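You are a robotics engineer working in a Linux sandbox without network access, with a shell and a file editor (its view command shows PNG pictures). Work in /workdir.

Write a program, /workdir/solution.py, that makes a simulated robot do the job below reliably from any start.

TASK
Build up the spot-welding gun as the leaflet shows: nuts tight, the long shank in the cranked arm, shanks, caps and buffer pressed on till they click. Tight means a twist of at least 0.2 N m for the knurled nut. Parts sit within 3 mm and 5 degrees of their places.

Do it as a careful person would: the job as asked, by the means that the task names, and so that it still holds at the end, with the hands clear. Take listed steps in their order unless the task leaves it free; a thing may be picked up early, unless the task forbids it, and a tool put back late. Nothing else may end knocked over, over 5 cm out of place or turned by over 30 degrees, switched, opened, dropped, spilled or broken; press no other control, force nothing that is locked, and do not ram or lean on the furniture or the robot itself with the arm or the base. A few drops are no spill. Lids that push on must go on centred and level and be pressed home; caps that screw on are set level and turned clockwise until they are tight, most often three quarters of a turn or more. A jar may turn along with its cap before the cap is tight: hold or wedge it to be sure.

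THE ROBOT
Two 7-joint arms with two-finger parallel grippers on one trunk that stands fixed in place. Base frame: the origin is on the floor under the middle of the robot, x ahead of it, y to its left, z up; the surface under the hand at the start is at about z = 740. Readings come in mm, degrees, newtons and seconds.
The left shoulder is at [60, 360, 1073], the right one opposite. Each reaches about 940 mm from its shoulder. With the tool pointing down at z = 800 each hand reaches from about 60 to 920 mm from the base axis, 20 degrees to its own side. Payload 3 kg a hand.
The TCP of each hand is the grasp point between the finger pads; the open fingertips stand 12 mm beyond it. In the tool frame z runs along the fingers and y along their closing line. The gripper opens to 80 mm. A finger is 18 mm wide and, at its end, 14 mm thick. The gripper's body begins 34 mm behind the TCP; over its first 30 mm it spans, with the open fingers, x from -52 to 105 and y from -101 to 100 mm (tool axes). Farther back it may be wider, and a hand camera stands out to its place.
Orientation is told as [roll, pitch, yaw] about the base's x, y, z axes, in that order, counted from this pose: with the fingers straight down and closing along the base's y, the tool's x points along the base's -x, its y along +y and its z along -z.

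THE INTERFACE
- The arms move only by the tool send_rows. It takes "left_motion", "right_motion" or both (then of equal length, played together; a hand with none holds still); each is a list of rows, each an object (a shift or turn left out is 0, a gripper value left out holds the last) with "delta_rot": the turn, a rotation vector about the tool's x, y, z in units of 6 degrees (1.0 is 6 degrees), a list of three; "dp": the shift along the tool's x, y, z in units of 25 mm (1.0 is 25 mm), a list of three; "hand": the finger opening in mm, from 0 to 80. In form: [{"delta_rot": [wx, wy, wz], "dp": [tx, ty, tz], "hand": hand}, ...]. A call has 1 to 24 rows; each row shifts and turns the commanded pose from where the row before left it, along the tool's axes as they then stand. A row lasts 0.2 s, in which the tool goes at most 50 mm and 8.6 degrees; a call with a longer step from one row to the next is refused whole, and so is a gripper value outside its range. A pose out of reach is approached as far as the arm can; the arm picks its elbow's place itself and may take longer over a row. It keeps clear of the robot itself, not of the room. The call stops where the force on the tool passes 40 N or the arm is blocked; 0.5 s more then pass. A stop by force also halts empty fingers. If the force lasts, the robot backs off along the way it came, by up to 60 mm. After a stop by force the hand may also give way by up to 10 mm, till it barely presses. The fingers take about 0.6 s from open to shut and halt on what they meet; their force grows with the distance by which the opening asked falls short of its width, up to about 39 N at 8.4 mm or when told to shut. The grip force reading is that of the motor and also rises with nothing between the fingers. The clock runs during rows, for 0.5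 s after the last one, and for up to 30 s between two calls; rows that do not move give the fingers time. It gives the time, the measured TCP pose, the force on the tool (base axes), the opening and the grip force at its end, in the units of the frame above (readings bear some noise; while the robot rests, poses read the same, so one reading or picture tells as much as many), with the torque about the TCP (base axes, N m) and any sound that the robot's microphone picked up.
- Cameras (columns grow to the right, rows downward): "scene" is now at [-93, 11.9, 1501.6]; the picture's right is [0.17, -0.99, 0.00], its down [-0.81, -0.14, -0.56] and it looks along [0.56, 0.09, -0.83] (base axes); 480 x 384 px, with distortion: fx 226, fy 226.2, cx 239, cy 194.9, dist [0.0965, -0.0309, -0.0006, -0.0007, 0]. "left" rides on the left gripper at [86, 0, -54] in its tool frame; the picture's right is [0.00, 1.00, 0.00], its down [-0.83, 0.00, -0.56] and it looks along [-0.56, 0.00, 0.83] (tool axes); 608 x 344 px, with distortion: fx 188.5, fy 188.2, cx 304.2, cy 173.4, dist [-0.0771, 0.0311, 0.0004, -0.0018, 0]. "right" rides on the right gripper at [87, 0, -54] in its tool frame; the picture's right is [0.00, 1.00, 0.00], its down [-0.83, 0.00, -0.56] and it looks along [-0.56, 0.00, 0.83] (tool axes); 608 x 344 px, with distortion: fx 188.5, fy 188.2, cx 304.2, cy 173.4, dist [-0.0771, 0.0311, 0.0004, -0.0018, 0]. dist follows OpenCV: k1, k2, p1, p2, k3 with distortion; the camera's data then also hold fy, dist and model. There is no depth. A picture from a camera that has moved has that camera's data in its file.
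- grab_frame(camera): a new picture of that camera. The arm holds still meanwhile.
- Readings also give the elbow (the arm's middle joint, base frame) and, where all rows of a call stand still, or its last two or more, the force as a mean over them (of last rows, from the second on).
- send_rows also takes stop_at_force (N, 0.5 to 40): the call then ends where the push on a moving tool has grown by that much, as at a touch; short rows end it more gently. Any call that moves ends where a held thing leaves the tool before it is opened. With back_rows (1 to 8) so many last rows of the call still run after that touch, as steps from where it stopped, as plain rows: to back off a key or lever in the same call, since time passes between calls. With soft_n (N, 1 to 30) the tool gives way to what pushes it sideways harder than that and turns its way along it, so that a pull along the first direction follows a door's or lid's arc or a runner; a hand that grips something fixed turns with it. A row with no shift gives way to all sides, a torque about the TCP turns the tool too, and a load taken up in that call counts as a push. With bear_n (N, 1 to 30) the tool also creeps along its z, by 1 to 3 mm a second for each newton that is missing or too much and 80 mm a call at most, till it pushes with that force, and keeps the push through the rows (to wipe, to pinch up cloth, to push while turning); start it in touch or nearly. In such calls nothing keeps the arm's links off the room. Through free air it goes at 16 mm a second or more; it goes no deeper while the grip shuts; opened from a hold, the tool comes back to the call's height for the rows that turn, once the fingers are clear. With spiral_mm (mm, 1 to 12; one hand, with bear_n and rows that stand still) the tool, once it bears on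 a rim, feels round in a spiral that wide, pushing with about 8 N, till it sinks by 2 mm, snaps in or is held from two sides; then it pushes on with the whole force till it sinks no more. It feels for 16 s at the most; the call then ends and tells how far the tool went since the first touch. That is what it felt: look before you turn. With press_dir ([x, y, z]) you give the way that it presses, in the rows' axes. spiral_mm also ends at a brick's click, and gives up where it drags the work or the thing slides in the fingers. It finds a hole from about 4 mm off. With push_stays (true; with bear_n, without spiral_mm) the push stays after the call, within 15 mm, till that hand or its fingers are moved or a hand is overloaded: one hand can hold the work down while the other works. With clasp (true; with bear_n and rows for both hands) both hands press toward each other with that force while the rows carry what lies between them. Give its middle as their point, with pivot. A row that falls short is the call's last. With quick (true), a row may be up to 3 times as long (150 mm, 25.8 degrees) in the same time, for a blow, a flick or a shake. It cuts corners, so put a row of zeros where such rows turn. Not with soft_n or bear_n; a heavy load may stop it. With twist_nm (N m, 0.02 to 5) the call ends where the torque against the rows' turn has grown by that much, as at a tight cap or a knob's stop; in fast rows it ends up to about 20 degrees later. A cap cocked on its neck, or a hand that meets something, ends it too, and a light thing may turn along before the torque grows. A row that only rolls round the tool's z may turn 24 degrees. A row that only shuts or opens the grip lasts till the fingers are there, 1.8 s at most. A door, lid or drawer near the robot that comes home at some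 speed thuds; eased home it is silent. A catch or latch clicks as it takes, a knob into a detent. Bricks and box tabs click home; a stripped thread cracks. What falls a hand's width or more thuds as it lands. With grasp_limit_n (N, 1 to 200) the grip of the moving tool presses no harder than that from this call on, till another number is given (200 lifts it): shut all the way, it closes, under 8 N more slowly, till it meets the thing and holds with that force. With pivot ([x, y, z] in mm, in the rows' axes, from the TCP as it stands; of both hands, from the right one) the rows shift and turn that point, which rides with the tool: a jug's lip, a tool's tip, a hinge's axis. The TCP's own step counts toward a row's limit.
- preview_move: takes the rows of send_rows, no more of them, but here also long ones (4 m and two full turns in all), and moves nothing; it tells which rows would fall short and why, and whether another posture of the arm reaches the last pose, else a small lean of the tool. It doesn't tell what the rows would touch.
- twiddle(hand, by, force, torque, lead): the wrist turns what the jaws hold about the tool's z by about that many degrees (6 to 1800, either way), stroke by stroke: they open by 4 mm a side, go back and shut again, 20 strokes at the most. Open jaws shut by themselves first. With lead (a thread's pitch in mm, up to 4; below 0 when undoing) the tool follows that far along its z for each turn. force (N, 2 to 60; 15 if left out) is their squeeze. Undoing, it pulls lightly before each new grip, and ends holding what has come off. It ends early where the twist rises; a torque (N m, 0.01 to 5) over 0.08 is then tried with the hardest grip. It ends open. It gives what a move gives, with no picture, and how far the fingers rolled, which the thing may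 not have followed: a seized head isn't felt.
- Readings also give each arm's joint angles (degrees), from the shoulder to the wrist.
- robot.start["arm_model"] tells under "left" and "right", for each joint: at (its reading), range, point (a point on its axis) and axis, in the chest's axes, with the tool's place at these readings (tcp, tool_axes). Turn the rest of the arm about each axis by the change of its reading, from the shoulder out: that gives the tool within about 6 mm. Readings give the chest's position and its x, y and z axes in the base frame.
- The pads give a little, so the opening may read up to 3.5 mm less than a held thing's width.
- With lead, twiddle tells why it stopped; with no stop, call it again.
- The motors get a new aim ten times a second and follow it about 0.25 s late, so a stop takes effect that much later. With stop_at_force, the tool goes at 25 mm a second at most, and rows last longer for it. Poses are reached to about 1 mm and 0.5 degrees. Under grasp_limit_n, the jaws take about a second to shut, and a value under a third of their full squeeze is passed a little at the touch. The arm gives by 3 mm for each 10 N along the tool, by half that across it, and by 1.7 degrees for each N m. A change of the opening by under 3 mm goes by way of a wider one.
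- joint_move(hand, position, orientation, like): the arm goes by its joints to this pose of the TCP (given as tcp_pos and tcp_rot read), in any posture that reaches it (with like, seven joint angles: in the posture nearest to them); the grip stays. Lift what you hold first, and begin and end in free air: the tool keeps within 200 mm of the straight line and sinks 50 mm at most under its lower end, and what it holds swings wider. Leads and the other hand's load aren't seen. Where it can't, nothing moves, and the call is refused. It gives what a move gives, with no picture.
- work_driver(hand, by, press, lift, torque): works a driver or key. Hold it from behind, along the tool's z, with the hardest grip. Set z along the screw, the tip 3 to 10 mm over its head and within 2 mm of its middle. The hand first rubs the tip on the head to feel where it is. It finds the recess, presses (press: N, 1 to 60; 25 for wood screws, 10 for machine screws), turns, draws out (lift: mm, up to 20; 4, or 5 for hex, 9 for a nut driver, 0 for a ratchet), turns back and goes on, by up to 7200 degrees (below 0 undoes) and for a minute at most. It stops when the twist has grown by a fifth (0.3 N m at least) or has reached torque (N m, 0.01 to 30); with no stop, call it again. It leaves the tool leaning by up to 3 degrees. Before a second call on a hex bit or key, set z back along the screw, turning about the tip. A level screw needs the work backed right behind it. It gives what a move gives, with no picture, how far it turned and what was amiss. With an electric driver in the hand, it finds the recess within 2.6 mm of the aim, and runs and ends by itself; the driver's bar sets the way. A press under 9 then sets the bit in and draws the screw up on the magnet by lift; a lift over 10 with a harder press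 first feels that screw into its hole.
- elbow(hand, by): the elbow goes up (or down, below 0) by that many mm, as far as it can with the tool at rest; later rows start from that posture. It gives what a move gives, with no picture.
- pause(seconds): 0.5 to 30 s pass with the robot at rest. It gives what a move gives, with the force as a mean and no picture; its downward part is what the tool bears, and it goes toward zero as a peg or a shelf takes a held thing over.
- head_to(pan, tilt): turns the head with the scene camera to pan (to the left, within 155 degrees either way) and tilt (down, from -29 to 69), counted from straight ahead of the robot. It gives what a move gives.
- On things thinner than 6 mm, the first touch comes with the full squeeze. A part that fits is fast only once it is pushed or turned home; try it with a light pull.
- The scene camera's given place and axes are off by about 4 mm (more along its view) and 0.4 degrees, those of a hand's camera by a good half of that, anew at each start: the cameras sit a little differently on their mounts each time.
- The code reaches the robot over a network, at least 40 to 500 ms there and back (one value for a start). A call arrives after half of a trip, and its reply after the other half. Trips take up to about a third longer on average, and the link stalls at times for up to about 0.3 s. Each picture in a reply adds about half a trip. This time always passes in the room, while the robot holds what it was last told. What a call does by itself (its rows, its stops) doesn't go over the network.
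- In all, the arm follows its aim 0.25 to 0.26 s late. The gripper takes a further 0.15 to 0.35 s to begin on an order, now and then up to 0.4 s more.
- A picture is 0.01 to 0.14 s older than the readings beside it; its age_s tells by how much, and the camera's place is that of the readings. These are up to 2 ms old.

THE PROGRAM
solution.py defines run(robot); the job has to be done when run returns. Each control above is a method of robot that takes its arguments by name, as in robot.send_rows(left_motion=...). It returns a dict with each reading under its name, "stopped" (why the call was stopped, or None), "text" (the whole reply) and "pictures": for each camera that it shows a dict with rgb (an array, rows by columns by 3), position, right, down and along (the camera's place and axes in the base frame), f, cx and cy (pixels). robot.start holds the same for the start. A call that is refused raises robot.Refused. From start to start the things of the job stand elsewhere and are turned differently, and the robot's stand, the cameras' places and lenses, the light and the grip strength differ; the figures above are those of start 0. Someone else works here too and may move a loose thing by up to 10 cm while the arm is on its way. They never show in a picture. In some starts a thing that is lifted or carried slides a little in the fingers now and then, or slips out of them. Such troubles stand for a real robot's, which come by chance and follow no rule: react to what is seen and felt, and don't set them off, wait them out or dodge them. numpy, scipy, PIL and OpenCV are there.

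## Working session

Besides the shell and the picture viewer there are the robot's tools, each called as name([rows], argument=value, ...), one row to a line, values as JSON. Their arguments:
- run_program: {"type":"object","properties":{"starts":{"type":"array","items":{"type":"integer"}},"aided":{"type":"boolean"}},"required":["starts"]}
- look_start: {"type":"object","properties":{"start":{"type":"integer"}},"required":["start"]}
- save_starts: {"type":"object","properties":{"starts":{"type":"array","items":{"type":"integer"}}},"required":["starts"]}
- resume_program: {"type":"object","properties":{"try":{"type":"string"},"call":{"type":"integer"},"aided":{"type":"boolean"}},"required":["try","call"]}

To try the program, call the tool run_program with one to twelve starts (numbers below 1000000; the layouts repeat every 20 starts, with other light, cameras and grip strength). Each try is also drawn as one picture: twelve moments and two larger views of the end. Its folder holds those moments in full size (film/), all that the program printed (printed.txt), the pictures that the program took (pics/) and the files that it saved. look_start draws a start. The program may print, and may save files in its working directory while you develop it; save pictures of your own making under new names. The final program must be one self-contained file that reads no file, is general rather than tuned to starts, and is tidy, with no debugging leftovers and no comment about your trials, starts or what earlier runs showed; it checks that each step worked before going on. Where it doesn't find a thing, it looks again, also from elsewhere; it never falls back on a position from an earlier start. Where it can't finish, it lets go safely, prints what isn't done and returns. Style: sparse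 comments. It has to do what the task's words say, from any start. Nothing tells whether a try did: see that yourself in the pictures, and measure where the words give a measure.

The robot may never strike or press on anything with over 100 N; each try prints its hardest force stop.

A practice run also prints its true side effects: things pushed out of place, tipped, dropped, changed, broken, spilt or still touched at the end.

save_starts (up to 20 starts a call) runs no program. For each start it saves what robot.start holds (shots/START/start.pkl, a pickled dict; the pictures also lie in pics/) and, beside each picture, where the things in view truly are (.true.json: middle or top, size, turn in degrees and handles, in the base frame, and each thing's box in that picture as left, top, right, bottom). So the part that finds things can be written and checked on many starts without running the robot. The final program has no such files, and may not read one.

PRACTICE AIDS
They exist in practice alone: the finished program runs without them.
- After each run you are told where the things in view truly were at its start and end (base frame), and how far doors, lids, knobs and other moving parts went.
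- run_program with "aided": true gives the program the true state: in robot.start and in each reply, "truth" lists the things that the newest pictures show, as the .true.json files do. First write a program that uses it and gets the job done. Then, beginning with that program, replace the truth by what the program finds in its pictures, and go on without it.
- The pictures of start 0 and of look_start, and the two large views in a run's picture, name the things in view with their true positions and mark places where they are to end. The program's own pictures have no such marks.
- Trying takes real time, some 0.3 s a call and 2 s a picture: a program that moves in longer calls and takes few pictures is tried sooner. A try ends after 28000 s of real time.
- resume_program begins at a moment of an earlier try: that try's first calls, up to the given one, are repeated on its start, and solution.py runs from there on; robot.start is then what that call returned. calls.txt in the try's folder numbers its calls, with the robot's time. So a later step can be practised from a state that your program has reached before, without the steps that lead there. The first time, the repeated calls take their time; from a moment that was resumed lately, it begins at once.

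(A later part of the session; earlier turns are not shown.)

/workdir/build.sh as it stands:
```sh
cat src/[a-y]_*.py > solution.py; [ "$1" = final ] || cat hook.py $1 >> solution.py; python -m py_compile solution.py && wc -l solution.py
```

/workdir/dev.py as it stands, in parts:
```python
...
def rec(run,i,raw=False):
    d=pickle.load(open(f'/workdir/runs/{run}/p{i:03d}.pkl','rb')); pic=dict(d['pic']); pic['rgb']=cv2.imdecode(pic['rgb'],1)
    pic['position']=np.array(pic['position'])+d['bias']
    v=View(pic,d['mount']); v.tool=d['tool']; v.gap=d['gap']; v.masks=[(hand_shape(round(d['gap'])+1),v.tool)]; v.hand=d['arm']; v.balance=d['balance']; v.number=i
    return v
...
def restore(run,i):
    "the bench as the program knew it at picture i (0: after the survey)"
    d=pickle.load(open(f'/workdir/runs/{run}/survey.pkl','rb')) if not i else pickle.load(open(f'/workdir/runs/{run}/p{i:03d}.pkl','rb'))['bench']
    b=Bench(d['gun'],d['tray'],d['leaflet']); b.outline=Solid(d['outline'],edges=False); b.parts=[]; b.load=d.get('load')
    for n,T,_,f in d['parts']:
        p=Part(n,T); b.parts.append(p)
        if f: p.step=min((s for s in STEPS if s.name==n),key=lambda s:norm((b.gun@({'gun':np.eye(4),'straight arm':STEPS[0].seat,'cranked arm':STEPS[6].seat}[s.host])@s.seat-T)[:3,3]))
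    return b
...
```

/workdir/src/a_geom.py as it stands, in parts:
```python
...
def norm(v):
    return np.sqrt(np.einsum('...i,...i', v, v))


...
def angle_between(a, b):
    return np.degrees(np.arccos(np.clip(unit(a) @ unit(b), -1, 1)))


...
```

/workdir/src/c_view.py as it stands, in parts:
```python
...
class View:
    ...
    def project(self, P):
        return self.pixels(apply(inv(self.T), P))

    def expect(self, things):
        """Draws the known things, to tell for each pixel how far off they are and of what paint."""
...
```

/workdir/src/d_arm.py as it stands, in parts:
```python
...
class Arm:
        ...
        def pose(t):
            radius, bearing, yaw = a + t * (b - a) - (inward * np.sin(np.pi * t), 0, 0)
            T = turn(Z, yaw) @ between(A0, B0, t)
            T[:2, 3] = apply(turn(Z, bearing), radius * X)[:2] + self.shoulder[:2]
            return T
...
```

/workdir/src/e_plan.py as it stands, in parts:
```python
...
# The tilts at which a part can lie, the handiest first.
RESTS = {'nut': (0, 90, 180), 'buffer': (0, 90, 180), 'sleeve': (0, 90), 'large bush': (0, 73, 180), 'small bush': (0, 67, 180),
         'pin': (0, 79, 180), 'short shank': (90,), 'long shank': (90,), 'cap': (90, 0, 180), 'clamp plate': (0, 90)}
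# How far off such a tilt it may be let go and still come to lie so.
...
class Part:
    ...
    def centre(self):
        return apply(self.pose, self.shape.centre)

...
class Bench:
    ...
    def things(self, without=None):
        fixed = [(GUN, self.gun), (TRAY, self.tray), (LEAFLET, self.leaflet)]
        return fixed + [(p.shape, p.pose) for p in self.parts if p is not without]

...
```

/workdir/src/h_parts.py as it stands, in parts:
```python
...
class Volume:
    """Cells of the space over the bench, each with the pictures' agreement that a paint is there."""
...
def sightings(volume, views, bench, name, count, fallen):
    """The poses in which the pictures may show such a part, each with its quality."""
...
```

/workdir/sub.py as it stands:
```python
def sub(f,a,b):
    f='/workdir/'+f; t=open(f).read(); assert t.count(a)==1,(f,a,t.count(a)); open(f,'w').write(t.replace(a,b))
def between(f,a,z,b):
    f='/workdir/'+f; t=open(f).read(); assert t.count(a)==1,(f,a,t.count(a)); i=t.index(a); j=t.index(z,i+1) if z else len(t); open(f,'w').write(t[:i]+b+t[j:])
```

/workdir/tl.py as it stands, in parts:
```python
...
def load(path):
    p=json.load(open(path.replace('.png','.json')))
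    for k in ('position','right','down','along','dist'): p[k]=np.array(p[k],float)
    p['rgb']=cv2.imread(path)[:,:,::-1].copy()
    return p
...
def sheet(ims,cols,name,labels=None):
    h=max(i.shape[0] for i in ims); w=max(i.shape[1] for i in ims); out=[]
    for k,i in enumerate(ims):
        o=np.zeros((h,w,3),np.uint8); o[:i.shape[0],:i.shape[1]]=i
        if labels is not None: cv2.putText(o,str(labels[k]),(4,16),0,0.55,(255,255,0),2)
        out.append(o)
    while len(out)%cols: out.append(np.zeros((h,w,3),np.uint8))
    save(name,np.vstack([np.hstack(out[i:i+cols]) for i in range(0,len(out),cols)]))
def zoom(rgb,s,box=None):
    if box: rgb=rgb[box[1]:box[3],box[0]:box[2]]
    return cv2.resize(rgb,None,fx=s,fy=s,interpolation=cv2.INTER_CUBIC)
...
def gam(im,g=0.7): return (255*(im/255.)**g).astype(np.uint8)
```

```bash
cd /workdir && sed -n 176,315p src/e_plan.py; sed -n 345,521p src/e_plan.py
```

```text
def fingertip_drop(tool, width):
    """How far the lowest corner of the fingers lies below the middle of their ends."""
    return 9 * abs(tool[2, 0]) + (width / 2 + 18) * abs(tool[2, 1])


class Grip:
    """One way to take a part: the tool's pose, the opening on the way in, and the part's pose in the tool."""

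    laying_costs = {}

    def __init__(self, arm, part, pose, hold, tool, ground):
        self.arm, self.part, self.pose, self.hold, self.tool, self.ground = arm, part, pose, hold, tool, ground
        point, _, self.width, past, cost = hold
        self.cost, self.opening, self.quality = np.inf, None, None
        aside, _, ahead = (apply(pose, point) - tool[:3, 3]) @ tool[:3, :3]
        pitch, roll = np.degrees(np.arcsin(tool[2, :2]))
        lowest = tool[2, 3] + 12 * tool[2, 2] - fingertip_drop(tool, self.width)
        least_past = 2 - 5 * abs(tool[2, 0]) if part.lying else -1
        if abs(aside) < 5 and least_past < 12 - ahead < past + 0.01 and lowest > ground + 0.69 and abs(roll) < 35:
            skew = min(angle_between(tool[:3, 2], -pose[:3, 2]) / 3, 4) if part.name in HEAVY else 0
            self.cost = (cost + skew + (pitch / 28) ** 2 + 0.3 * (pitch < -1) + abs(roll) / 8 + (aside / 4) ** 2
                         + (past - 12 + ahead) / 4 + effort(arm, tool))
            if self.cost < np.inf:
                self.cost += arm.awkwardness(tool)

    def held(self):
        return inv(self.tool) @ (self.pose if self.hold[1] is not None else spun_to(self.pose, self.tool[:3, 1]))

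    @property
    def key(self):
        return self.arm.name, (self.held * (20, 20, 20, 0.5)).round().astype(int).tobytes()

    @property
    def laying_cost(self):
        key = self.part.name, self.width, self.key[1]
        if key not in self.laying_costs:
            self.laying_costs[key] = least((np.inf,), *set_downs(self.part.name, self.width, self.held))[0]
        return self.laying_costs[key]

    def varied(self, v):
        point = apply(self.pose, self.hold[0])
        tool = turned_about(self.tool, point, self.tool[:3, 1], 4 * v[0]) @ shift(2 * v[1], 0, v[2])
        if self.hold[1] is None:
            tool = turned_about(tool, point, self.pose[:3, 2], 4 * v[3])
        return Grip(self.arm, self.part, self.pose, self.hold, tool, self.ground)


def grip_poses(part, pose, point, closing):
    """The tool's poses with its fingers on either side of the point."""
    if closing is None:
        level = spun_to(pose, np.cross(Z, pose[:3, 2] + 1e-3 * X))
        spins = [half + s for half in (0, 180) for s in (0, 6, -6, 11, -11, 17, -17)] if part.lying else range(0, 360, 15)
        lines = [level[:3, :3] @ across(90 + spin) for spin in spins]
    else:
        lines = [side * pose[:3, :3] @ closing for side in (1, -1)]
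    return [tool_pose(point, heading(line) - 90, pitch, np.degrees(np.arcsin(line[2])))
            for line in lines if abs(line[2]) < 0.57 for pitch in PITCHES]


def grips(bench, arms, part):
    return grips_in_reach(bench, arms, part) if bench.headroom(part) > -2.5 else []


def grips_in_reach(bench, arms, part):
    """The handiest come first."""
    poses, ground, found = [part.pose], bench.ground(part), []
    if part.name == 'sleeve' and part.lying:
        poses.append(turned_about(part.pose, part.centre, Z, 180))
    for pose, hold in itertools.product(poses, HOLDS[part.name]):
        point, closing, width, past, _ = hold
        for tool in grip_poses(part, pose, apply(pose, point), closing):
            depth = min(past, (tool[2, 3] - ground - 0.7 - fingertip_drop(tool, width)) / -tool[2, 2])
            found += [Grip(arm, part, pose, hold, tool @ shift(0, 0, depth - 12), ground) for arm in arms]
    return sorted((g for g in found if g.cost < np.inf), key=lambda g: g.cost)


def hand_room(around, tool, gap, needed=1):
    """The hand's clearance at the pose and on its way down to it."""
    room = 25
    for height in (0, 12, 26, 45):
        if room >= needed:
            room = min(room, around.clearance(hand_bulk(round(gap)), shift(0, 0, height) @ tool))
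    return room


def room_cost(around, floor, tool, width, slack, give=0):
    """The cost of the hand's nearness to other things, and the widest safe opening."""
    best = np.inf, width + slack[-1]
    if hand_bulk(None).lowest(tool) > floor + 3:
        for extra in slack:
            cost = crowding(hand_room(around, tool, width + extra, 1 - give) + give) + (slack[0] - extra) / 6
            best = min(best, (cost, width + extra))
            if cost < 0.5:
                break
    return best


def fouls_part(grip):
    hand = hand_bulk(round(grip.width + 2) if grip.part.name in ROUND else None)
    return hand.clearance(part_bulk(grip.part.name), grip.held) < 0.3


def grip_room(around, grip):
    if fouls_part(grip):
        return np.inf
    cost, grip.opening = room_cost(around, grip.ground, grip.tool, grip.width, (14, 9, 5))
    return cost if cost < np.inf and around.clearance(hand_bulk(round(grip.width)), grip.tool) > 0 else np.inf


def surroundings(bench, part):
    return bench.obstacles(part.centre, 260, part, bench.ground(part) + 1)


def with_eased(bench, part, options):
    """The grips, and with them the most promising ones shifted and leaned into what room there is."""
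    around, starts = surroundings(bench, part), []

    def tightness(grip):
        if grip.cost == np.inf or hand_bulk(None).lowest(grip.tool) < grip.ground + 3 or fouls_part(grip):
            return np.inf
        return grip.cost + 2 * crowding(hand_room(around, grip.tool, grip.width + 6, -4), -np.inf)

    for _, grip in cheapest((tightness(g), g) for g in options):
        if len(starts) < 10 and all(g.arm is not grip.arm or apart(g.tool, grip.tool) > 35 for g in starts):
            starts.append(grip)
    return sorted(options + [climb(tightness, g, Grip.varied, 120)[1] for g in starts], key=lambda g: g.cost)


def free_grips(bench, part, options):
    """The grips that have room, with their costs."""
    around = surroundings(bench, part)
    for grip in options:
        cost = grip.cost + grip_room(around, grip)
        if cost < np.inf:
            yield cost, grip




LEANS = np.array([tool_pose((0, 0, 0), 0, pitch, roll) for pitch in range(-60, 61, 2) for roll in range(-24, 25, 6)])


def set_downs(name, width, held):
    """How the held part can be set on the bench: the cost, its pose when let go, and the pose it comes to rest in."""
    shape, poses, options = SHAPES[name], LEANS @ held, []
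    up = poses[:, 2, :3]
    rests = [(0, 0), (0, 180)] if name in TWO_WAY | {'washer', 'sleeve'} else [(0, RESTS.get(name, (0,))[0])]
    for rank, rest in rests + list(enumerate(RESTS.get(name, ())))[1:]:
        leeway = LEEWAYS.get((name, rest), 18 if name in ROUND - {'washer'} and not rest % 180 else 32)
        side = unit(up * (1, 1, 0) if name in ROUND else up * Y)
        wanted = np.sin(np.radians(rest)) * side + np.cos(np.radians(rest)) * Z
        off = np.degrees(np.arccos(np.clip((up * wanted).sum(1), -1, 1)))
        costs = 9 * rank ** 2 + (off / 12) ** 2 + 2 * (1 + LEANS[:, 2, 2]) + 3 * abs(LEANS[:, 2, 1])
        for k in sorted(np.flatnonzero(off <= leeway), key=costs.__getitem__):
            if options and costs[k] > options[0][0]:
                break
            T = on_bench(shape, shift(-apply(poses[k], shape.centre)) @ poses[k])
            body, fingers = (hand_bulk(gap).lowest(T @ inv(held)) - BENCH_LEVEL for gap in (None, round(width + 8)))
            lift = 0 if body > 3.5 and fingers > 0.3 else max(6 - body, 3 - fingers)
            # A small part that is to fall on its side anyway may be let go from a little higher.
            if lift <= (14 if name in ROUND and rest % 180 else 0):
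                fallen = turned_about(T, apply(T, shape.centre), unit(np.cross(T[:3, :3] @ wanted[k], Z)), off[k])
                cost = costs[k] + crowding(body + lift) / 2 + lift / 2
                options = cheapest(options + [(cost, shift(0, 0, lift) @ T, on_bench(shape, fallen))], 1)
    return options


def free_spots(bench, arms, part, near):
    P = level_grid(200, 900, -600, 800, BENCH_LEVEL + 4, 25).reshape(-1, 3)
    room = np.min([shape.distance(apply(inv(T), P)) for shape, T in bench.things(part) + [(GUN_SPACE, bench.gun)]]
                  + [-bench.outline.distance(P)], 0)
    need = min(part.shape.radius, 50) + 22
    options = [(sum(min(effort(arm, tool_pose(p)), 4) for arm in arms) + norm(p - near) / 250 + 4 * need / r, p)
               for p, r in zip(P, room) if r > need]
    spots = []
    for _, p in cheapest(options):
        if all(norm(p - q) > 45 for q in spots):
            spots.append(p)
    return [p * (1, 1, 0) for p in spots]


def best_set_down(bench, arms, grip, held, target, onward):
    """A free spot for the held part: the cost, its pose when let go and at rest. onward() rates the pose at rest."""
    part, options = grip.part, []
    around = bench.obstacles(target[:3, 3], 2000, part)
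    for cost, T, rest in set_downs(part.name, grip.width, held):
        for rank, spot in enumerate(free_spots(bench, arms, part, target[:3, 3])):
            placings = [at(*spot, yaw) for yaw in range(0, 360, 30)]
            placings = cheapest((effort(grip.arm, S @ T @ inv(held)) + grip.arm.awkwardness(S @ T @ inv(held)), S) for S in placings)
            roomy = [(c, S) for c, S in placings if bench.margin(part, S @ T) > 18 and around.clearance(part_bulk(part.name), S @ T) > 15
                     and around.clearance(hand_bulk(round(grip.width + 14)), S @ T @ inv(held)) > 8]
            for c, S in roomy[:1] if part.name in ROUND and rest[2, 2] > 0.9 else roomy[::3]:
                with bench.supposing(part, S @ rest):
                    options.append((cost + c + rank / 10 + onward(), S @ T, S @ rest))
            if len(cheapest(options)) >= 4 or len(options) > 24:
                break
    return least((np.inf, None, None), *options)


def anywhere(bench, arms, grip):
    """A pose for the held part on a free spot, with the hand upright."""
    tools = [tool_pose(spot, yaw) for spot in free_spots(bench, arms, grip.part, grip.arm.pose[:3, 3])[:5] for yaw in range(0, 360, 30)]
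    around = bench.obstacles(tools[0][:3, 3], 2000, grip.part)
    poses = [on_bench(grip.part.shape, tool @ grip.held) for tool in tools]
    return min(poses, key=lambda T: effort(grip.arm, T @ inv(grip.held)) + max(0, 12 - bench.margin(grip.part, T))
               + max(0, 12 - around.clearance(part_bulk(grip.part.name), T))
               + max(0, 8 - around.clearance(hand_bulk(round(grip.width + 14)), T @ inv(grip.held))))


def grip_cost(bench, arms, part):
    return min([cost for cost, _ in itertools.islice(free_grips(bench, part, grips(bench, arms, part)), 6)] + [np.inf])


def onward_cost(bench, arms, part, target):
    """What it takes to go on from where the part lies; a round one may have to be turned over first."""
    options = grips(bench, arms, part)
    cost = plan_direct(bench, part, options, target, 20)[0]
    if part.name in ROUND - ELECTRODE and part.pose[2, 2] < 0.8:
        around, cost = surroundings(bench, part), min(cost, 32)
        for grip in options:
            if 8 + grip.cost < cost and 8 + grip.cost + grip.laying_cost < cost:
                cost = min(cost, 8 + grip.cost + grip.laying_cost + grip_room(around, grip))
    return cost


def plan_relay(bench, arms, part, options, target):
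    """The cost of the best grip for setting the part down the right way up and in easier reach, and that grip."""
    for _, cost, grip in cheapest([(cost + grip.laying_cost, cost, grip) for cost, grip in free_grips(bench, part, options)], 3):
        cost += best_set_down(bench, arms, grip, grip.held, target, lambda: onward_cost(bench, arms, part, target))[0]
        if cost < np.inf:
            return cost, grip
    return np.inf, None


def presses_on(part):
    """The costs and poses of a shut hand that presses on top of the part."""
    P = apply(part.pose, part.shape.points)
    top = P[P[:, 2] > P[:, 2].max() - 0.5].mean(0)
    points = [top] if part.name in ROUND else [apply(part.pose, hold[0]) for hold in HOLDS[part.name][-5:]]
    for (rank, point), yaw, pitch in itertools.product(enumerate(points), range(0, 360, 15), (0, 12, -12, 22, -22, 32)):
        tool = tool_pose((*point[:2], top[2] + 6), yaw, pitch) @ shift(0, 0, -12)
        for _ in range(3):
            tool = shift(0, 0, -hand_bulk(0).clearance(part_bulk(part.name), inv(tool) @ part.pose)) @ tool
        yield (pitch / 20) ** 2 + rank / 2, tool


def pushes_on(part, way):
    """The costs and poses of a shut hand that stands behind a small part to push it that way."""
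    P = apply(part.pose, part.shape.points) - part.centre
    for yaw, pitch, height in itertools.product(range(0, 360, 15), (0, 15, -15), (-0.6, 0, 0.5) if part.name in ROUND else ()):
        tool = tool_pose(part.centre + height * P[:, 2].max() * Z, way + yaw, pitch) @ shift(0, 0, -12)
        fingers = np.array([(x, y, z) for x in (-9, 9) for y in (-15, 15) for z in (4, 12)]) @ tool[:3, :3].T + 12 * -tool[:3, 2]
        back = (fingers @ across(way)).max() - (P @ across(way)).min() + 2.5
        if tool[2, 3] + 12 * tool[2, 2] - fingertip_drop(tool, 0) > part.floor + 1.5:
            yield 2 + (wrap(yaw, 90) / 25) ** 2 + (pitch / 20) ** 2 + 3 * max(height, 0), shift(-back * across(way)) @ tool


def slides(bench, part, way, around):
    """How far the part can slide that way, and the shift to where it comes to rest, which may be on a lower level."""
    bulk, drop = part_bulk(part.name), 0
    start = min(around(0).clearance(bulk, part.pose), 0.5)
    for length in range(5, 181, 5):
        move = shift(length * across(way) - drop * Z)
        if around(drop).clearance(bulk, move @ part.pose) < start - 1.2 or bench.margin(part, move @ part.pose) < 15:
            return
        if length in (15, 30, 45, 60, 90, 120, 150, 180):
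            under = [level for level in bench.levels_under(apply(move, part.centre), part) if level < part.floor + 3]
            fall = round(max(part.floor - max(under + [BENCH_LEVEL]), 0))
            if fall < 3 or around(fall).clearance(bulk, shift(length * across(way) - fall * Z) @ part.pose) > 0:
                yield length, fall * (fall >= 3)
                if fall >= 3 and part.name in ROUND:
                    return


def plan_drag(bench, arms, part):
    """For a part that lies too tight for the fingers: the cost, arm, tool pose and shift to slide it out by a fingertip,
    and whether that presses on its top."""
    around = functools.cache(lambda fall: bench.obstacles(part.centre, 420, part, part.floor - fall + 1))
    samples = []
    for grip in grips_in_reach(bench, arms, part):
        if len(samples) < 40 and all(apart(grip.tool, other.tool) > 35 for other in samples) and not fouls_part(grip):
            samples.append(grip)

    def tightness(move, fall):
        best = 22 - min(around(fall).clearance(part_bulk(part.name), move @ part.pose), 25) / 3
        for grip in samples:
            cost = grip.cost + min(min(effort(arm, move @ grip.tool) for arm in arms), 30) - effort(grip.arm, grip.tool)
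            if cost < best:
                best = min(best, cost + 1.5 * crowding(hand_room(around(fall), move @ grip.tool, grip.width + 9, -4), -np.inf))
        return best

    def usable(options):
        options = [(cost + effort(arm, tool) + arm.awkwardness(tool), arm, tool) for cost, tool in options for arm in arms]
        return cheapest((cost + room_cost(around(0), part.floor, tool, 0, (2,))[0] / 2, arm, tool) for cost, arm, tool in cheapest(options))

    on_top, now, ends = usable(presses_on(part)), tightness(np.eye(4), 0), []
    for way in heading(part.pose[:3, 2]) * part.lying + np.arange(0, 360, 22.5):
        for length, fall in slides(bench, part, way, around):
            cost = tightness(shift(length * across(way) - fall * Z), fall)
            if cost < now - 0.5:
                ends.append((cost + length / 50 + fall / 10, way, length))
    behind, best = functools.cache(lambda way: usable(pushes_on(part, way))), (np.inf,)
    for cost, way, length in cheapest(ends):
        if cost >= best[0]:
            break
        rolling = 8 * part.lying * abs(across(way + 90) @ part.pose[:3, 2]) + 2 * part.lying
        options = [(c + rolling, arm, tool, True) for c, arm, tool in on_top] + [(*o, False) for o in behind(way)]
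        for extra, arm, tool, pressing in cheapest(options):
            if cost + extra >= best[0]:
                break
            path = [shift(s * across(way)) @ tool for s in np.arange(length + 3, 0, -7)]
            if arm.strain(path[0]) < 1 and all(around(0).clearance(hand_bulk(2), T) > 1.2 for T in path):
                best = cost + extra, arm, tool, (length + 2.5 * (not pressing)) * across(way), pressing
    return best
```

```bash
cd /workdir && export OMP_NUM_THREADS=1 PYTHONPATH=.:$PYTHONPATH && cat > y9.py <<'E'
from dev import *
run='019_start67'; ims=[]
for ids,c in (((134,135,136),(885,-87,750)),((139,140,141),(550,151,750))):
    c=np.array(c,float)
    b=restore(run,ids[-1]); b.parts=[p for p in b.parts if p.step or norm(p.centre-c)>60]; views=[rec(run,i).expect(b.things()) for i in ids]
    for v in views:
        uv=v.project(c); lo=np.clip(uv-(40,35),0,v.size-(80,70)).astype(int)
        ims.append(gam(zoom(np.clip(v.img,0,255).astype(np.uint8),4,list(np.r_[lo,lo+(80,70)])),0.7))
    vol=Volume(views,['brass'],b.outline,c,130,112)
    for R in ((0,90,180),(0,90,180,47)):
        RESTS['nut']=R
        print(R,[(round(float(q),2),p.centre.round().tolist(),round(angle_between(p.pose[:3,2],Z))) for q,p in sorted(sightings(vol,views,b,'nut',3,True),key=lambda f:-f[0])[:5]])
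sheet(ims,3,'v/a.png')
E
python y9.py; cat /tmp/y4_*.txt | grep -v "missing \[\] changed \[\]"; cat /tmp/y4_*.txt | wc -l; python - <<'E'
import pickle,glob,collections
C=collections.defaultdict(set)
for f in glob.glob('/workdir/runs/01[2-9]_*/p[0-9]*.pkl'):
    d=pickle.load(open(f,'rb'))
    for t in d.get('truth') or []:
        if 'foot_top_z' in t and t['foot_top_z'][0]<742 and t['centre'][2]<770 and t.get('tilt',0)>3 and d['gap']>70: C[t['name'],t['tilt']].add(f.split('/')[-2][4:])
for k in sorted(C): print(k,len(C[k]),end='; ')
E
```

```text
(0, 90, 180) [(0.79, [883.0, -86.0, 747.0], 0), (0.72, [883.0, -85.0, 747.0], 180), (0.53, [884.0, -87.0, 752.0], 90), (0.51, [883.0, -86.0, 752.0], 90)]
(0, 90, 180, 47) [(0.79, [883.0, -86.0, 747.0], 0), (0.73, [884.0, -85.0, 751.0], 47), (0.72, [883.0, -85.0, 747.0], 180), (0.71, [882.0, -86.0, 751.0], 47), (0.53, [884.0, -87.0, 752.0], 90)]
(0, 90, 180) [(0.7, [549.0, 153.0, 747.0], 0), (0.66, [549.0, 151.0, 751.0], 45), (0.62, [548.0, 154.0, 753.0], 129), (0.59, [548.0, 154.0, 750.0], 39), (0.59, [548.0, 153.0, 750.0], 29)]
(0, 90, 180, 47) [(0.7, [549.0, 153.0, 747.0], 0), (0.66, [549.0, 151.0, 751.0], 45), (0.62, [548.0, 154.0, 753.0], 129), (0.61, [548.0, 154.0, 751.0], 47), (0.59, [548.0, 154.0, 750.0], 39)]
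017_start51 missing [] changed [('clamp plate', array([310., 252., 745.]), np.float64(1.0))] 42s
015_start38 missing [] changed [('sleeve', array([378.,   7., 755.]), np.float64(1.0))] 43s
017_start42 missing ['sleeve'] changed [] 55s
017_start48 missing ['cap'] changed [('buffer', array([827., -59., 750.]), np.float64(1.0))] 58s
32
('black clamp plate', 180) 3; ('cranked moving arm', 90) 1; ('domed electrode cap', 90) 1; ('knurled nut', 7) 3; ('knurled nut', 49) 2; ('knurled nut', 90) 1; ('knurled nut', 180) 1; ('large pivot bush', 73) 10; ('large pivot bush', 180) 6; ('link pin', 78) 1; ('link pin', 79) 1; ('long electrode shank', 90) 1; ('rubber buffer', 87) 4; ('rubber buffer', 90) 1; ('short electrode shank', 90) 7; ('small link bush', 67) 1; ('small link bush', 180) 1; ('spacer sleeve', 90) 3; 
```

View /workdir/v/a.png

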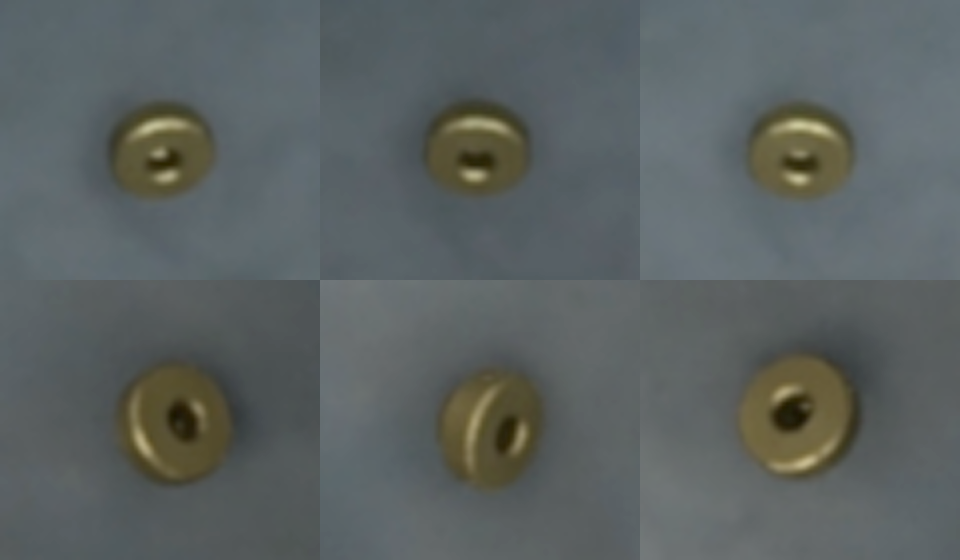

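```bash
cd /workdir && python - <<'E'
from sub import sub
sub('src/e_plan.py',"RESTS = {'nut': (0, 90, 180), 'buffer': (0, 90, 180), 'sleeve': (0, 90), 'large bush': (0, 73, 180), 'small bush': (0, 67, 180),\n         'pin'","RESTS = {'nut': (0, 90, 180, 49), 'buffer': (0, 90, 180), 'sleeve': (0, 90), 'large bush': (0, 73, 180), 'small bush': (0, 67, 180),\n         'pin'")
E
sh build.sh; cat fake.py; cat /tmp/y4_*.txt | grep -v "missing \[\] changed \[\]"; cat /tmp/y4_*.txt | wc -l
```

```text
2758 solution.py
"a crude stand-in for the robot, to try the program's logic offline: python fake.py START [fault=step ...]"
from dry import *
import os
COL={'bench':(61,70,80),'steel':(120,120,120),'white':(215,215,215),'silver':(165,165,165),'grey':(105,105,105),'black':(30,30,30),'copper':(149,100,74),'brass':(139,120,66),'red':(136,50,50),'green':(55,90,56),None:(45,45,45)}
BOR={'nut':[(0,0,4.9)],'washer':[(0,0,6.8)],'sleeve':[(0,0,6.6)],'large bush':[(0,0,6.4)],'small bush':[(0,0,4.5)],'side plate':[(-32,0,6.5),(32,0,6.5)],'cranked arm':[(0,0,9.6),(8,62,6.5)],'shunt':[(0,0,4.8),(-97.7,85.9,4.8)],'clamp plate':[(-22,0,3.8),(0,0,5),(22,0,3.8)],'straight arm':[(-22,0,3.8),(0,0,5),(22,0,3.8)]}
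BOR={id(SHAPES[k]):v for k,v in BOR.items()}
class Fake:
    class Refused(Exception): pass
    def __init__(s,k,faults):
        s.b,_=bench_for(k); s.start=pickle.load(open(f'/workdir/shots/{k}/start.pkl','rb')); s.state={a:b for a,b in s.start.items() if a!='pictures'}
        s.T={a.name:a.pose for a in fake_arms(k)}; s.C=dict(s.T); s.F={h:0*Z for h in s.T}; s.clicked=False; s.held={}; s.faults=faults; s.turned=0; s.k=0; s.rays={}; s.cam={}; s.rng=np.random.default_rng(k)
        for n in s.T:
            v=View(s.start['pictures'][n]); s.cam[n]=inv(s.T[n])@v.T
    def seat(s): return s.b.seat(STEPS[s.k])
    def over(s,P):
        if s.k>19: return None
        l=(inv(s.seat())@P)[:3,3]
        return l[2] if norm(l[:2])<3 and -12<l[2]<STEPS[s.k].gates[0]+1 else None
    def contact(s,h,T,o):
        "the way out of a contact, in mm"
        p,H=s.held.get(h,(None,None)); st=STEPS[min(s.k,19)]
        if p:
            z=s.over(T@H)
            if z is not None and 'twist_nm' not in o:
                lim=THREAD-s.turned/288 if st.fixing=='screw' else 1.5 if st.fixing=='click' and not s.clicked else 0
                if st.fixing=='click' and not s.clicked and (lim-z)*3.3>(10 if st.name=='cap' else 5): s.clicked=True; s.heard='snap'; lim=0
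                return max(lim-z,0)*s.seat()[:3,2]
            return max(0,739.8-apply(T@H,p.shape.points)[:,2].min())*Z
        if s.state[h+'_finger_gap']<5:
            for q in s.b.loose():
                d=hand_bulk(0).clearance(part_bulk(q.name),inv(T)@q.pose) if norm(q.centre-T[:3,3])<90 else 9
                if d<0 and apply(T,(0,0,12))[2]>q.centre[2]+0.3*(q.centre[2]-q.floor): s.on=q; return -d*Z
            for q in s.b.parts:
                if q.step and q.step.fixing=='click':
                    L=apply(inv(q.pose)@T,level_grid(-9,9,0,14,12,1).reshape(-1,3).tolist()+level_grid(-9,9,0,14,6,1).reshape(-1,3).tolist()); top=q.shape.points[:,2].max(); L=L[(norm(L[:,:2])<4)&(L[:,2]>top-7)]
                    if len(L) and L[:,2].min()<top: return (top-L[:,2].min())*q.pose[:3,2]
        return 0*Z
    def joint_move(s,hand,position,orientation,like):
        s.T[hand]=s.C[hand]=tool_pose(position,orientation[2]); return s.send_rows(**{hand+'_motion':[{'dp':[0,0,0],'delta_rot':[0,0,0]}]})
    def drop(s,p,d=(0,0,0)):
        t=angle_between(p.pose[:3,2],Z); r=min(RESTS.get(p.name,(0,)),key=lambda r:abs(r-t))
        if p.name in ROUND: p.pose=shift(p.centre*(1,1,0)+(0,0,740)+d)@standing(p.name,(r,heading(p.pose[:3,2])+90))
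        else: p.pose=at(*(p.pose[:3,3]+d),heading(p.pose[:3,0]))
        p.pose=on_bench(p.shape,p.pose,max(s.b.levels_under(p.centre,p)))
    def fault(s,n):
        if s.faults.get(n)==s.k: s.faults.pop(n); print('FAULT',n); return True
    def send_rows(s,left_motion=None,right_motion=None,**o):
        h='left' if left_motion else 'right'; rows=left_motion or right_motion; stop=heard=None; assert 0<len(rows)<25
        for r in rows:
            d,w=25*np.array(r['dp']),6*np.array(r['delta_rot'])
            if norm(d)>50 or norm(w)>(24 if norm(w[:2])<1e-3 and norm(d)<1e-3 else 8.6): raise s.Refused(f'row {d} {w}')
        s.heard=None; F0=norm(s.F[h])
        for r in rows:
            d,w=25*np.array(r['dp']),6*np.array(r['delta_rot']); A=s.C[h]; B=A@shift(d)@turn(w); n=int(norm(d))+1; s.state['clock']+=0.2
            for i in range(n):
                s.on=None; s.C[h]=between(A,B,(i+1)/n); out=s.contact(h,s.C[h],o); T=shift(out)@s.C[h]; s.F[h]=3.3*out; p,H=s.held.get(h,(None,None))
                if norm(s.F[h])-F0>o.get('stop_at_force',40): stop='touch'
                if p and norm(d)+norm(w)>0.01:
                    if 'twist_nm' in o:
                        if s.turned>2150+(25 if o['twist_nm']>.2 else 0): stop='twist'; s.turned+=1000*(o['twist_nm']>.2); break
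                        s.turned+=w[2]/n
                    p.pose=T@H
                    if T[2,3]>800 and norm(p.centre[:2]-apply(s.b.gun,(0,-20,0))[:2])>210 and norm(d[:2])>5:
                        if s.fault('drop'): s.drop(p,(-15,10,0)); del s.held[h]; s.state[h+'_finger_gap']=0; stop='left'; s.T[h]=T; break
                    if T[2,3]>800 and norm(d[:2])>5 and s.fault('slide'): s.held[h]=p,shift(0,0,4)@H
                elif not p and s.state[h+'_finger_gap']<5:
                    if s.on and out[2]>0.5: s.on.pose=shift((T-s.T[h])[:3,3]*(1,1,0))@s.on.pose
                    elif not s.on:
                        for q in s.b.loose():
                            if norm(q.centre-T[:3,3])<50 and hand_bulk(0).clearance(part_bulk(q.name),inv(T)@q.pose)<0: q.pose=shift((T-s.T[h])[:3,3]*(1,1,0))@q.pose
                s.T[h]=T
                if stop: break
            if stop: break
            if 'hand' in r:
                g=r['hand']; p,H=s.held.get(h,(None,None)); T=s.T[h]
                if p and g>s.state[h+'_finger_gap']+1:
                    del s.held[h]; z=s.over(p.pose); st=STEPS[s.k]
                    if z is None: s.drop(p)
                    elif st.fixing=='screw' and s.turned<3000: p.pose=s.seat()@shift(0,0,THREAD-s.turned/288)
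                    else:
                        p.pose=s.seat(); p.step=st; s.k+=1; s.turned=0; p.loosely=st.fixing=='click' and not s.clicked; s.clicked=False
                        if s.fault('move'):
                            for q in s.b.loose(STEPS[s.k].name)[:1]: q.pose=shift(-75,-30,0)@q.pose; q.pose=on_bench(q.shape,q.pose,748) if q.floor>742 else q.pose
                if h not in s.held:
                    g0=s.state[h+'_finger_gap']; s.state[h+'_finger_gap']=g
                    for q in s.b.parts[::-1]:
                        if q.step and q.name in ELECTRODE and abs(T[:3,1]@q.pose[:3,2])>.9 and norm(q.centre-T[:3,3])<45 and g<40<g0:
                            last=max((x for x in s.b.parts if x.step and x.step.host==q.step.host),key=lambda x:[y is x.step for y in STEPS].index(True))
                            s.state[h+'_finger_gap']=[46,59,60.2,73.2][[y is last.step for y in STEPS].index(True)-16]
                            if last.loosely and o.get('grasp_limit_n',200)>=9: last.loosely=False; s.heard='snap'
                            break
                    for q in s.b.loose():
                        for pt,_,wd,_,_ in HOLDS[q.name]:
                            l=apply(inv(T)@q.pose,pt)
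                            if h not in s.held and g<wd<g0 and abs(l[0])<4 and abs(l[1])<4 and -2<l[2]<13:
                                q.pose=shift(-l[1]*T[:3,1]*(1,1,0))@q.pose; s.held[h]=q,inv(T)@q.pose; s.state[h+'_finger_gap']=wd-0.8
        T=s.T[h]; s.state['clock']=round(s.state['clock']+0.8,1); s.state[h+'_tcp_pos']=T[:3,3].round(1).tolist()
        s.state[h+'_tcp_rot']=Rotation.from_matrix(T[:3,:3]@DOWN[:3,:3].T).as_euler('xyz',True).round(2).tolist()
        if stop: s.T[h]=shift(s.state[h+'_tcp_pos']); s.T[h][:3,:3]=Rotation.from_euler('xyz',s.state[h+'_tcp_rot'],degrees=True).as_matrix()@DOWN[:3,:3]
        if stop: s.C[h]=s.T[h]; s.F[h]=0*Z
        sh=np.array([60,360*(1 if h=='left' else -1),1073]); s.state[h+'_elbow']=((sh+apply(T,-207*Z))/2+200*Z).tolist()
        s.state[h+'_force']=s.F[h].round(1).tolist()
        return {**s.state,'stopped':stop,'heard':s.heard}
    def elbow(s,**k): return {**s.state,'stopped':None}
    def grab_frame(s,camera):
        pic=dict(s.start['pictures'][camera]); v=View(pic); things=s.b.things()
        if camera!='scene':
            v.T=s.T[camera]@s.cam[camera]; things=things+[(hand_shape(round(s.state[camera+'_finger_gap'])+1),s.T[camera])]
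            pic.update(position=v.T[:3,3].tolist(),right=v.T[:3,0],down=v.T[:3,1],along=v.T[:3,2])
        if camera not in s.rays: s.rays[camera]=lens_rays(tuple(2*v.size),tuple(2*v.f),tuple(2*v.c+0.5),tuple(v.dist))
        rays=s.rays[camera]; W=rays@v.T[:3,:3].T; depth=(740-v.eye[2])/np.minimum(W[:,2],-.01); P=v.eye+W*depth[:,None]
        lo,hi=s.b.outline.points.min(0),s.b.outline.points.max(0); img=np.where(((P>lo)&(P<hi)).all(1)[:,None],np.array(COL['bench'],'f4'),np.float32(50))
        for shape,T in things:
            S=inv(T)@v.T; c=apply(inv(S),shape.centre); near=np.flatnonzero(rays@c>np.sqrt(max(c@c-shape.radius**2,0))-1e3*(norm(c)<shape.radius)); R=rays[near]@S[:3,:3].T
            for so in shape.solids:
                e=so.entry(S[:3,3],R); k=np.flatnonzero(e<depth[near]); Q=S[:3,3]+R[k]*e[k,None]
                N=so.planes[(so.planes[:,:3]@Q.T+so.planes[:,3:]).argmax(0),:3]; sh=0.75+0.25*(N@T[:3,:3].T@(0.3,0.4,1))
                for x,y,r in BOR.get(id(shape),[]): sh[(norm(Q[:,:2]-(x,y))<r)&(abs(N[:,2])>.9)]*=0.5
                depth[near[k]]=e[k]; img[near[k]]=sh[:,None]*COL['white' if shape is LEAFLET else so.paint]
        pic['rgb']=img.reshape(v.size[1],v.size[0],3).astype(np.uint8)
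        return {'pictures':{camera:pic}}
if __name__=='__main__':
    k=int(sys.argv[1]); r=Fake(k,{a.split('=')[0]:int(a.split('=')[1]) for a in sys.argv[2:]}); d=f'runs/f{k}'; os.system(f'rm -rf {d}'); os.makedirs(d); os.chdir(d)
    ns={}; exec(compile(''.join(open(f).read() for f in sorted(glob.glob('/workdir/src/[a-y]_*.py'))+['/workdir/hook.py']),'/workdir/solution.py','exec'),ns); ns['run'](r); print('fitted',r.k)
017_start51 missing [] changed [('clamp plate', array([310., 252., 745.]), np.float64(1.0))] 42s
015_start38 missing [] changed [('sleeve', array([378.,   7., 755.]), np.float64(1.0))] 43s
017_start42 missing ['sleeve'] changed [] 55s
017_start48 missing ['cap'] changed [('buffer', array([827., -59., 750.]), np.float64(1.0))] 58s
34
```

```bash
cd /workdir && ls && wc -l src/*.py && tail -8 /tmp/y4_0.txt /tmp/y4_1.txt; ps aux | grep python | head
```

```text
__pycache__
acc.py
acc2.py
ba.py
bak
build.sh
c1.py
c2.py
c3.py
cal0.pkl
ch.py
com.py
com2.py
dev.py
drops.py
dry.py
e.py
e1.py
e2.py
endpose.py
fake.py
fix.pkl
g1.py
g2.py
g3.py
g4.py
g5.py
g6.py
g7.py
hook.py
lay.py
lg.py
m.py
mb.py
mc.py
mc0.txt
mc1.txt
o0
o0.old
o1
o1.old
pics
plan_view.py
plot.py
post.py
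pr.py
prof.out
replay.out
replay.py
runs
rv.py
s1.py
s2.py
s3.pkl
s3.py
s4.py
s5.py
s6.py
s7.py
s8.py
s9.py
sh2.py
shots
shunt.pkl
solution.py
sp.py
src
start0
sub.py
sv.py
t.py
tl.py
top.py
tp.py
tr.py
up.py
v
x1.py
x10.py
x2.py
x3.py
x4.py
x5.py
x6.py
x7.py
x8.py
x9.py
xh.py
xlib.py
y1.py
y2.py
y3.py
y4.py
y5.py
y6.py
y7.py
y8.py
y9.py
   262 src/a_geom.py
   115 src/b_model.py
   181 src/c_view.py
   232 src/d_arm.py
   521 src/e_plan.py
    42 src/f_move.py
   111 src/g_find.py
   287 src/h_parts.py
    53 src/k_steps.py
   168 src/m_job.py
   161 src/n_hands.py
   504 src/p_fit.py
  2637 total
agent    12421  0.0  0.0   7696  3220 ?        S    07:46   0:00 timeout 1700 python y4.py 0
agent    12423  0.0  0.0   7696  3280 ?        S    07:46   0:00 timeout 1700 python y4.py 1
agent    13380  0.0  0.0   4320  2684 ?        S    08:03   0:00 grep pythontail: option used in invalid context -- 8
```

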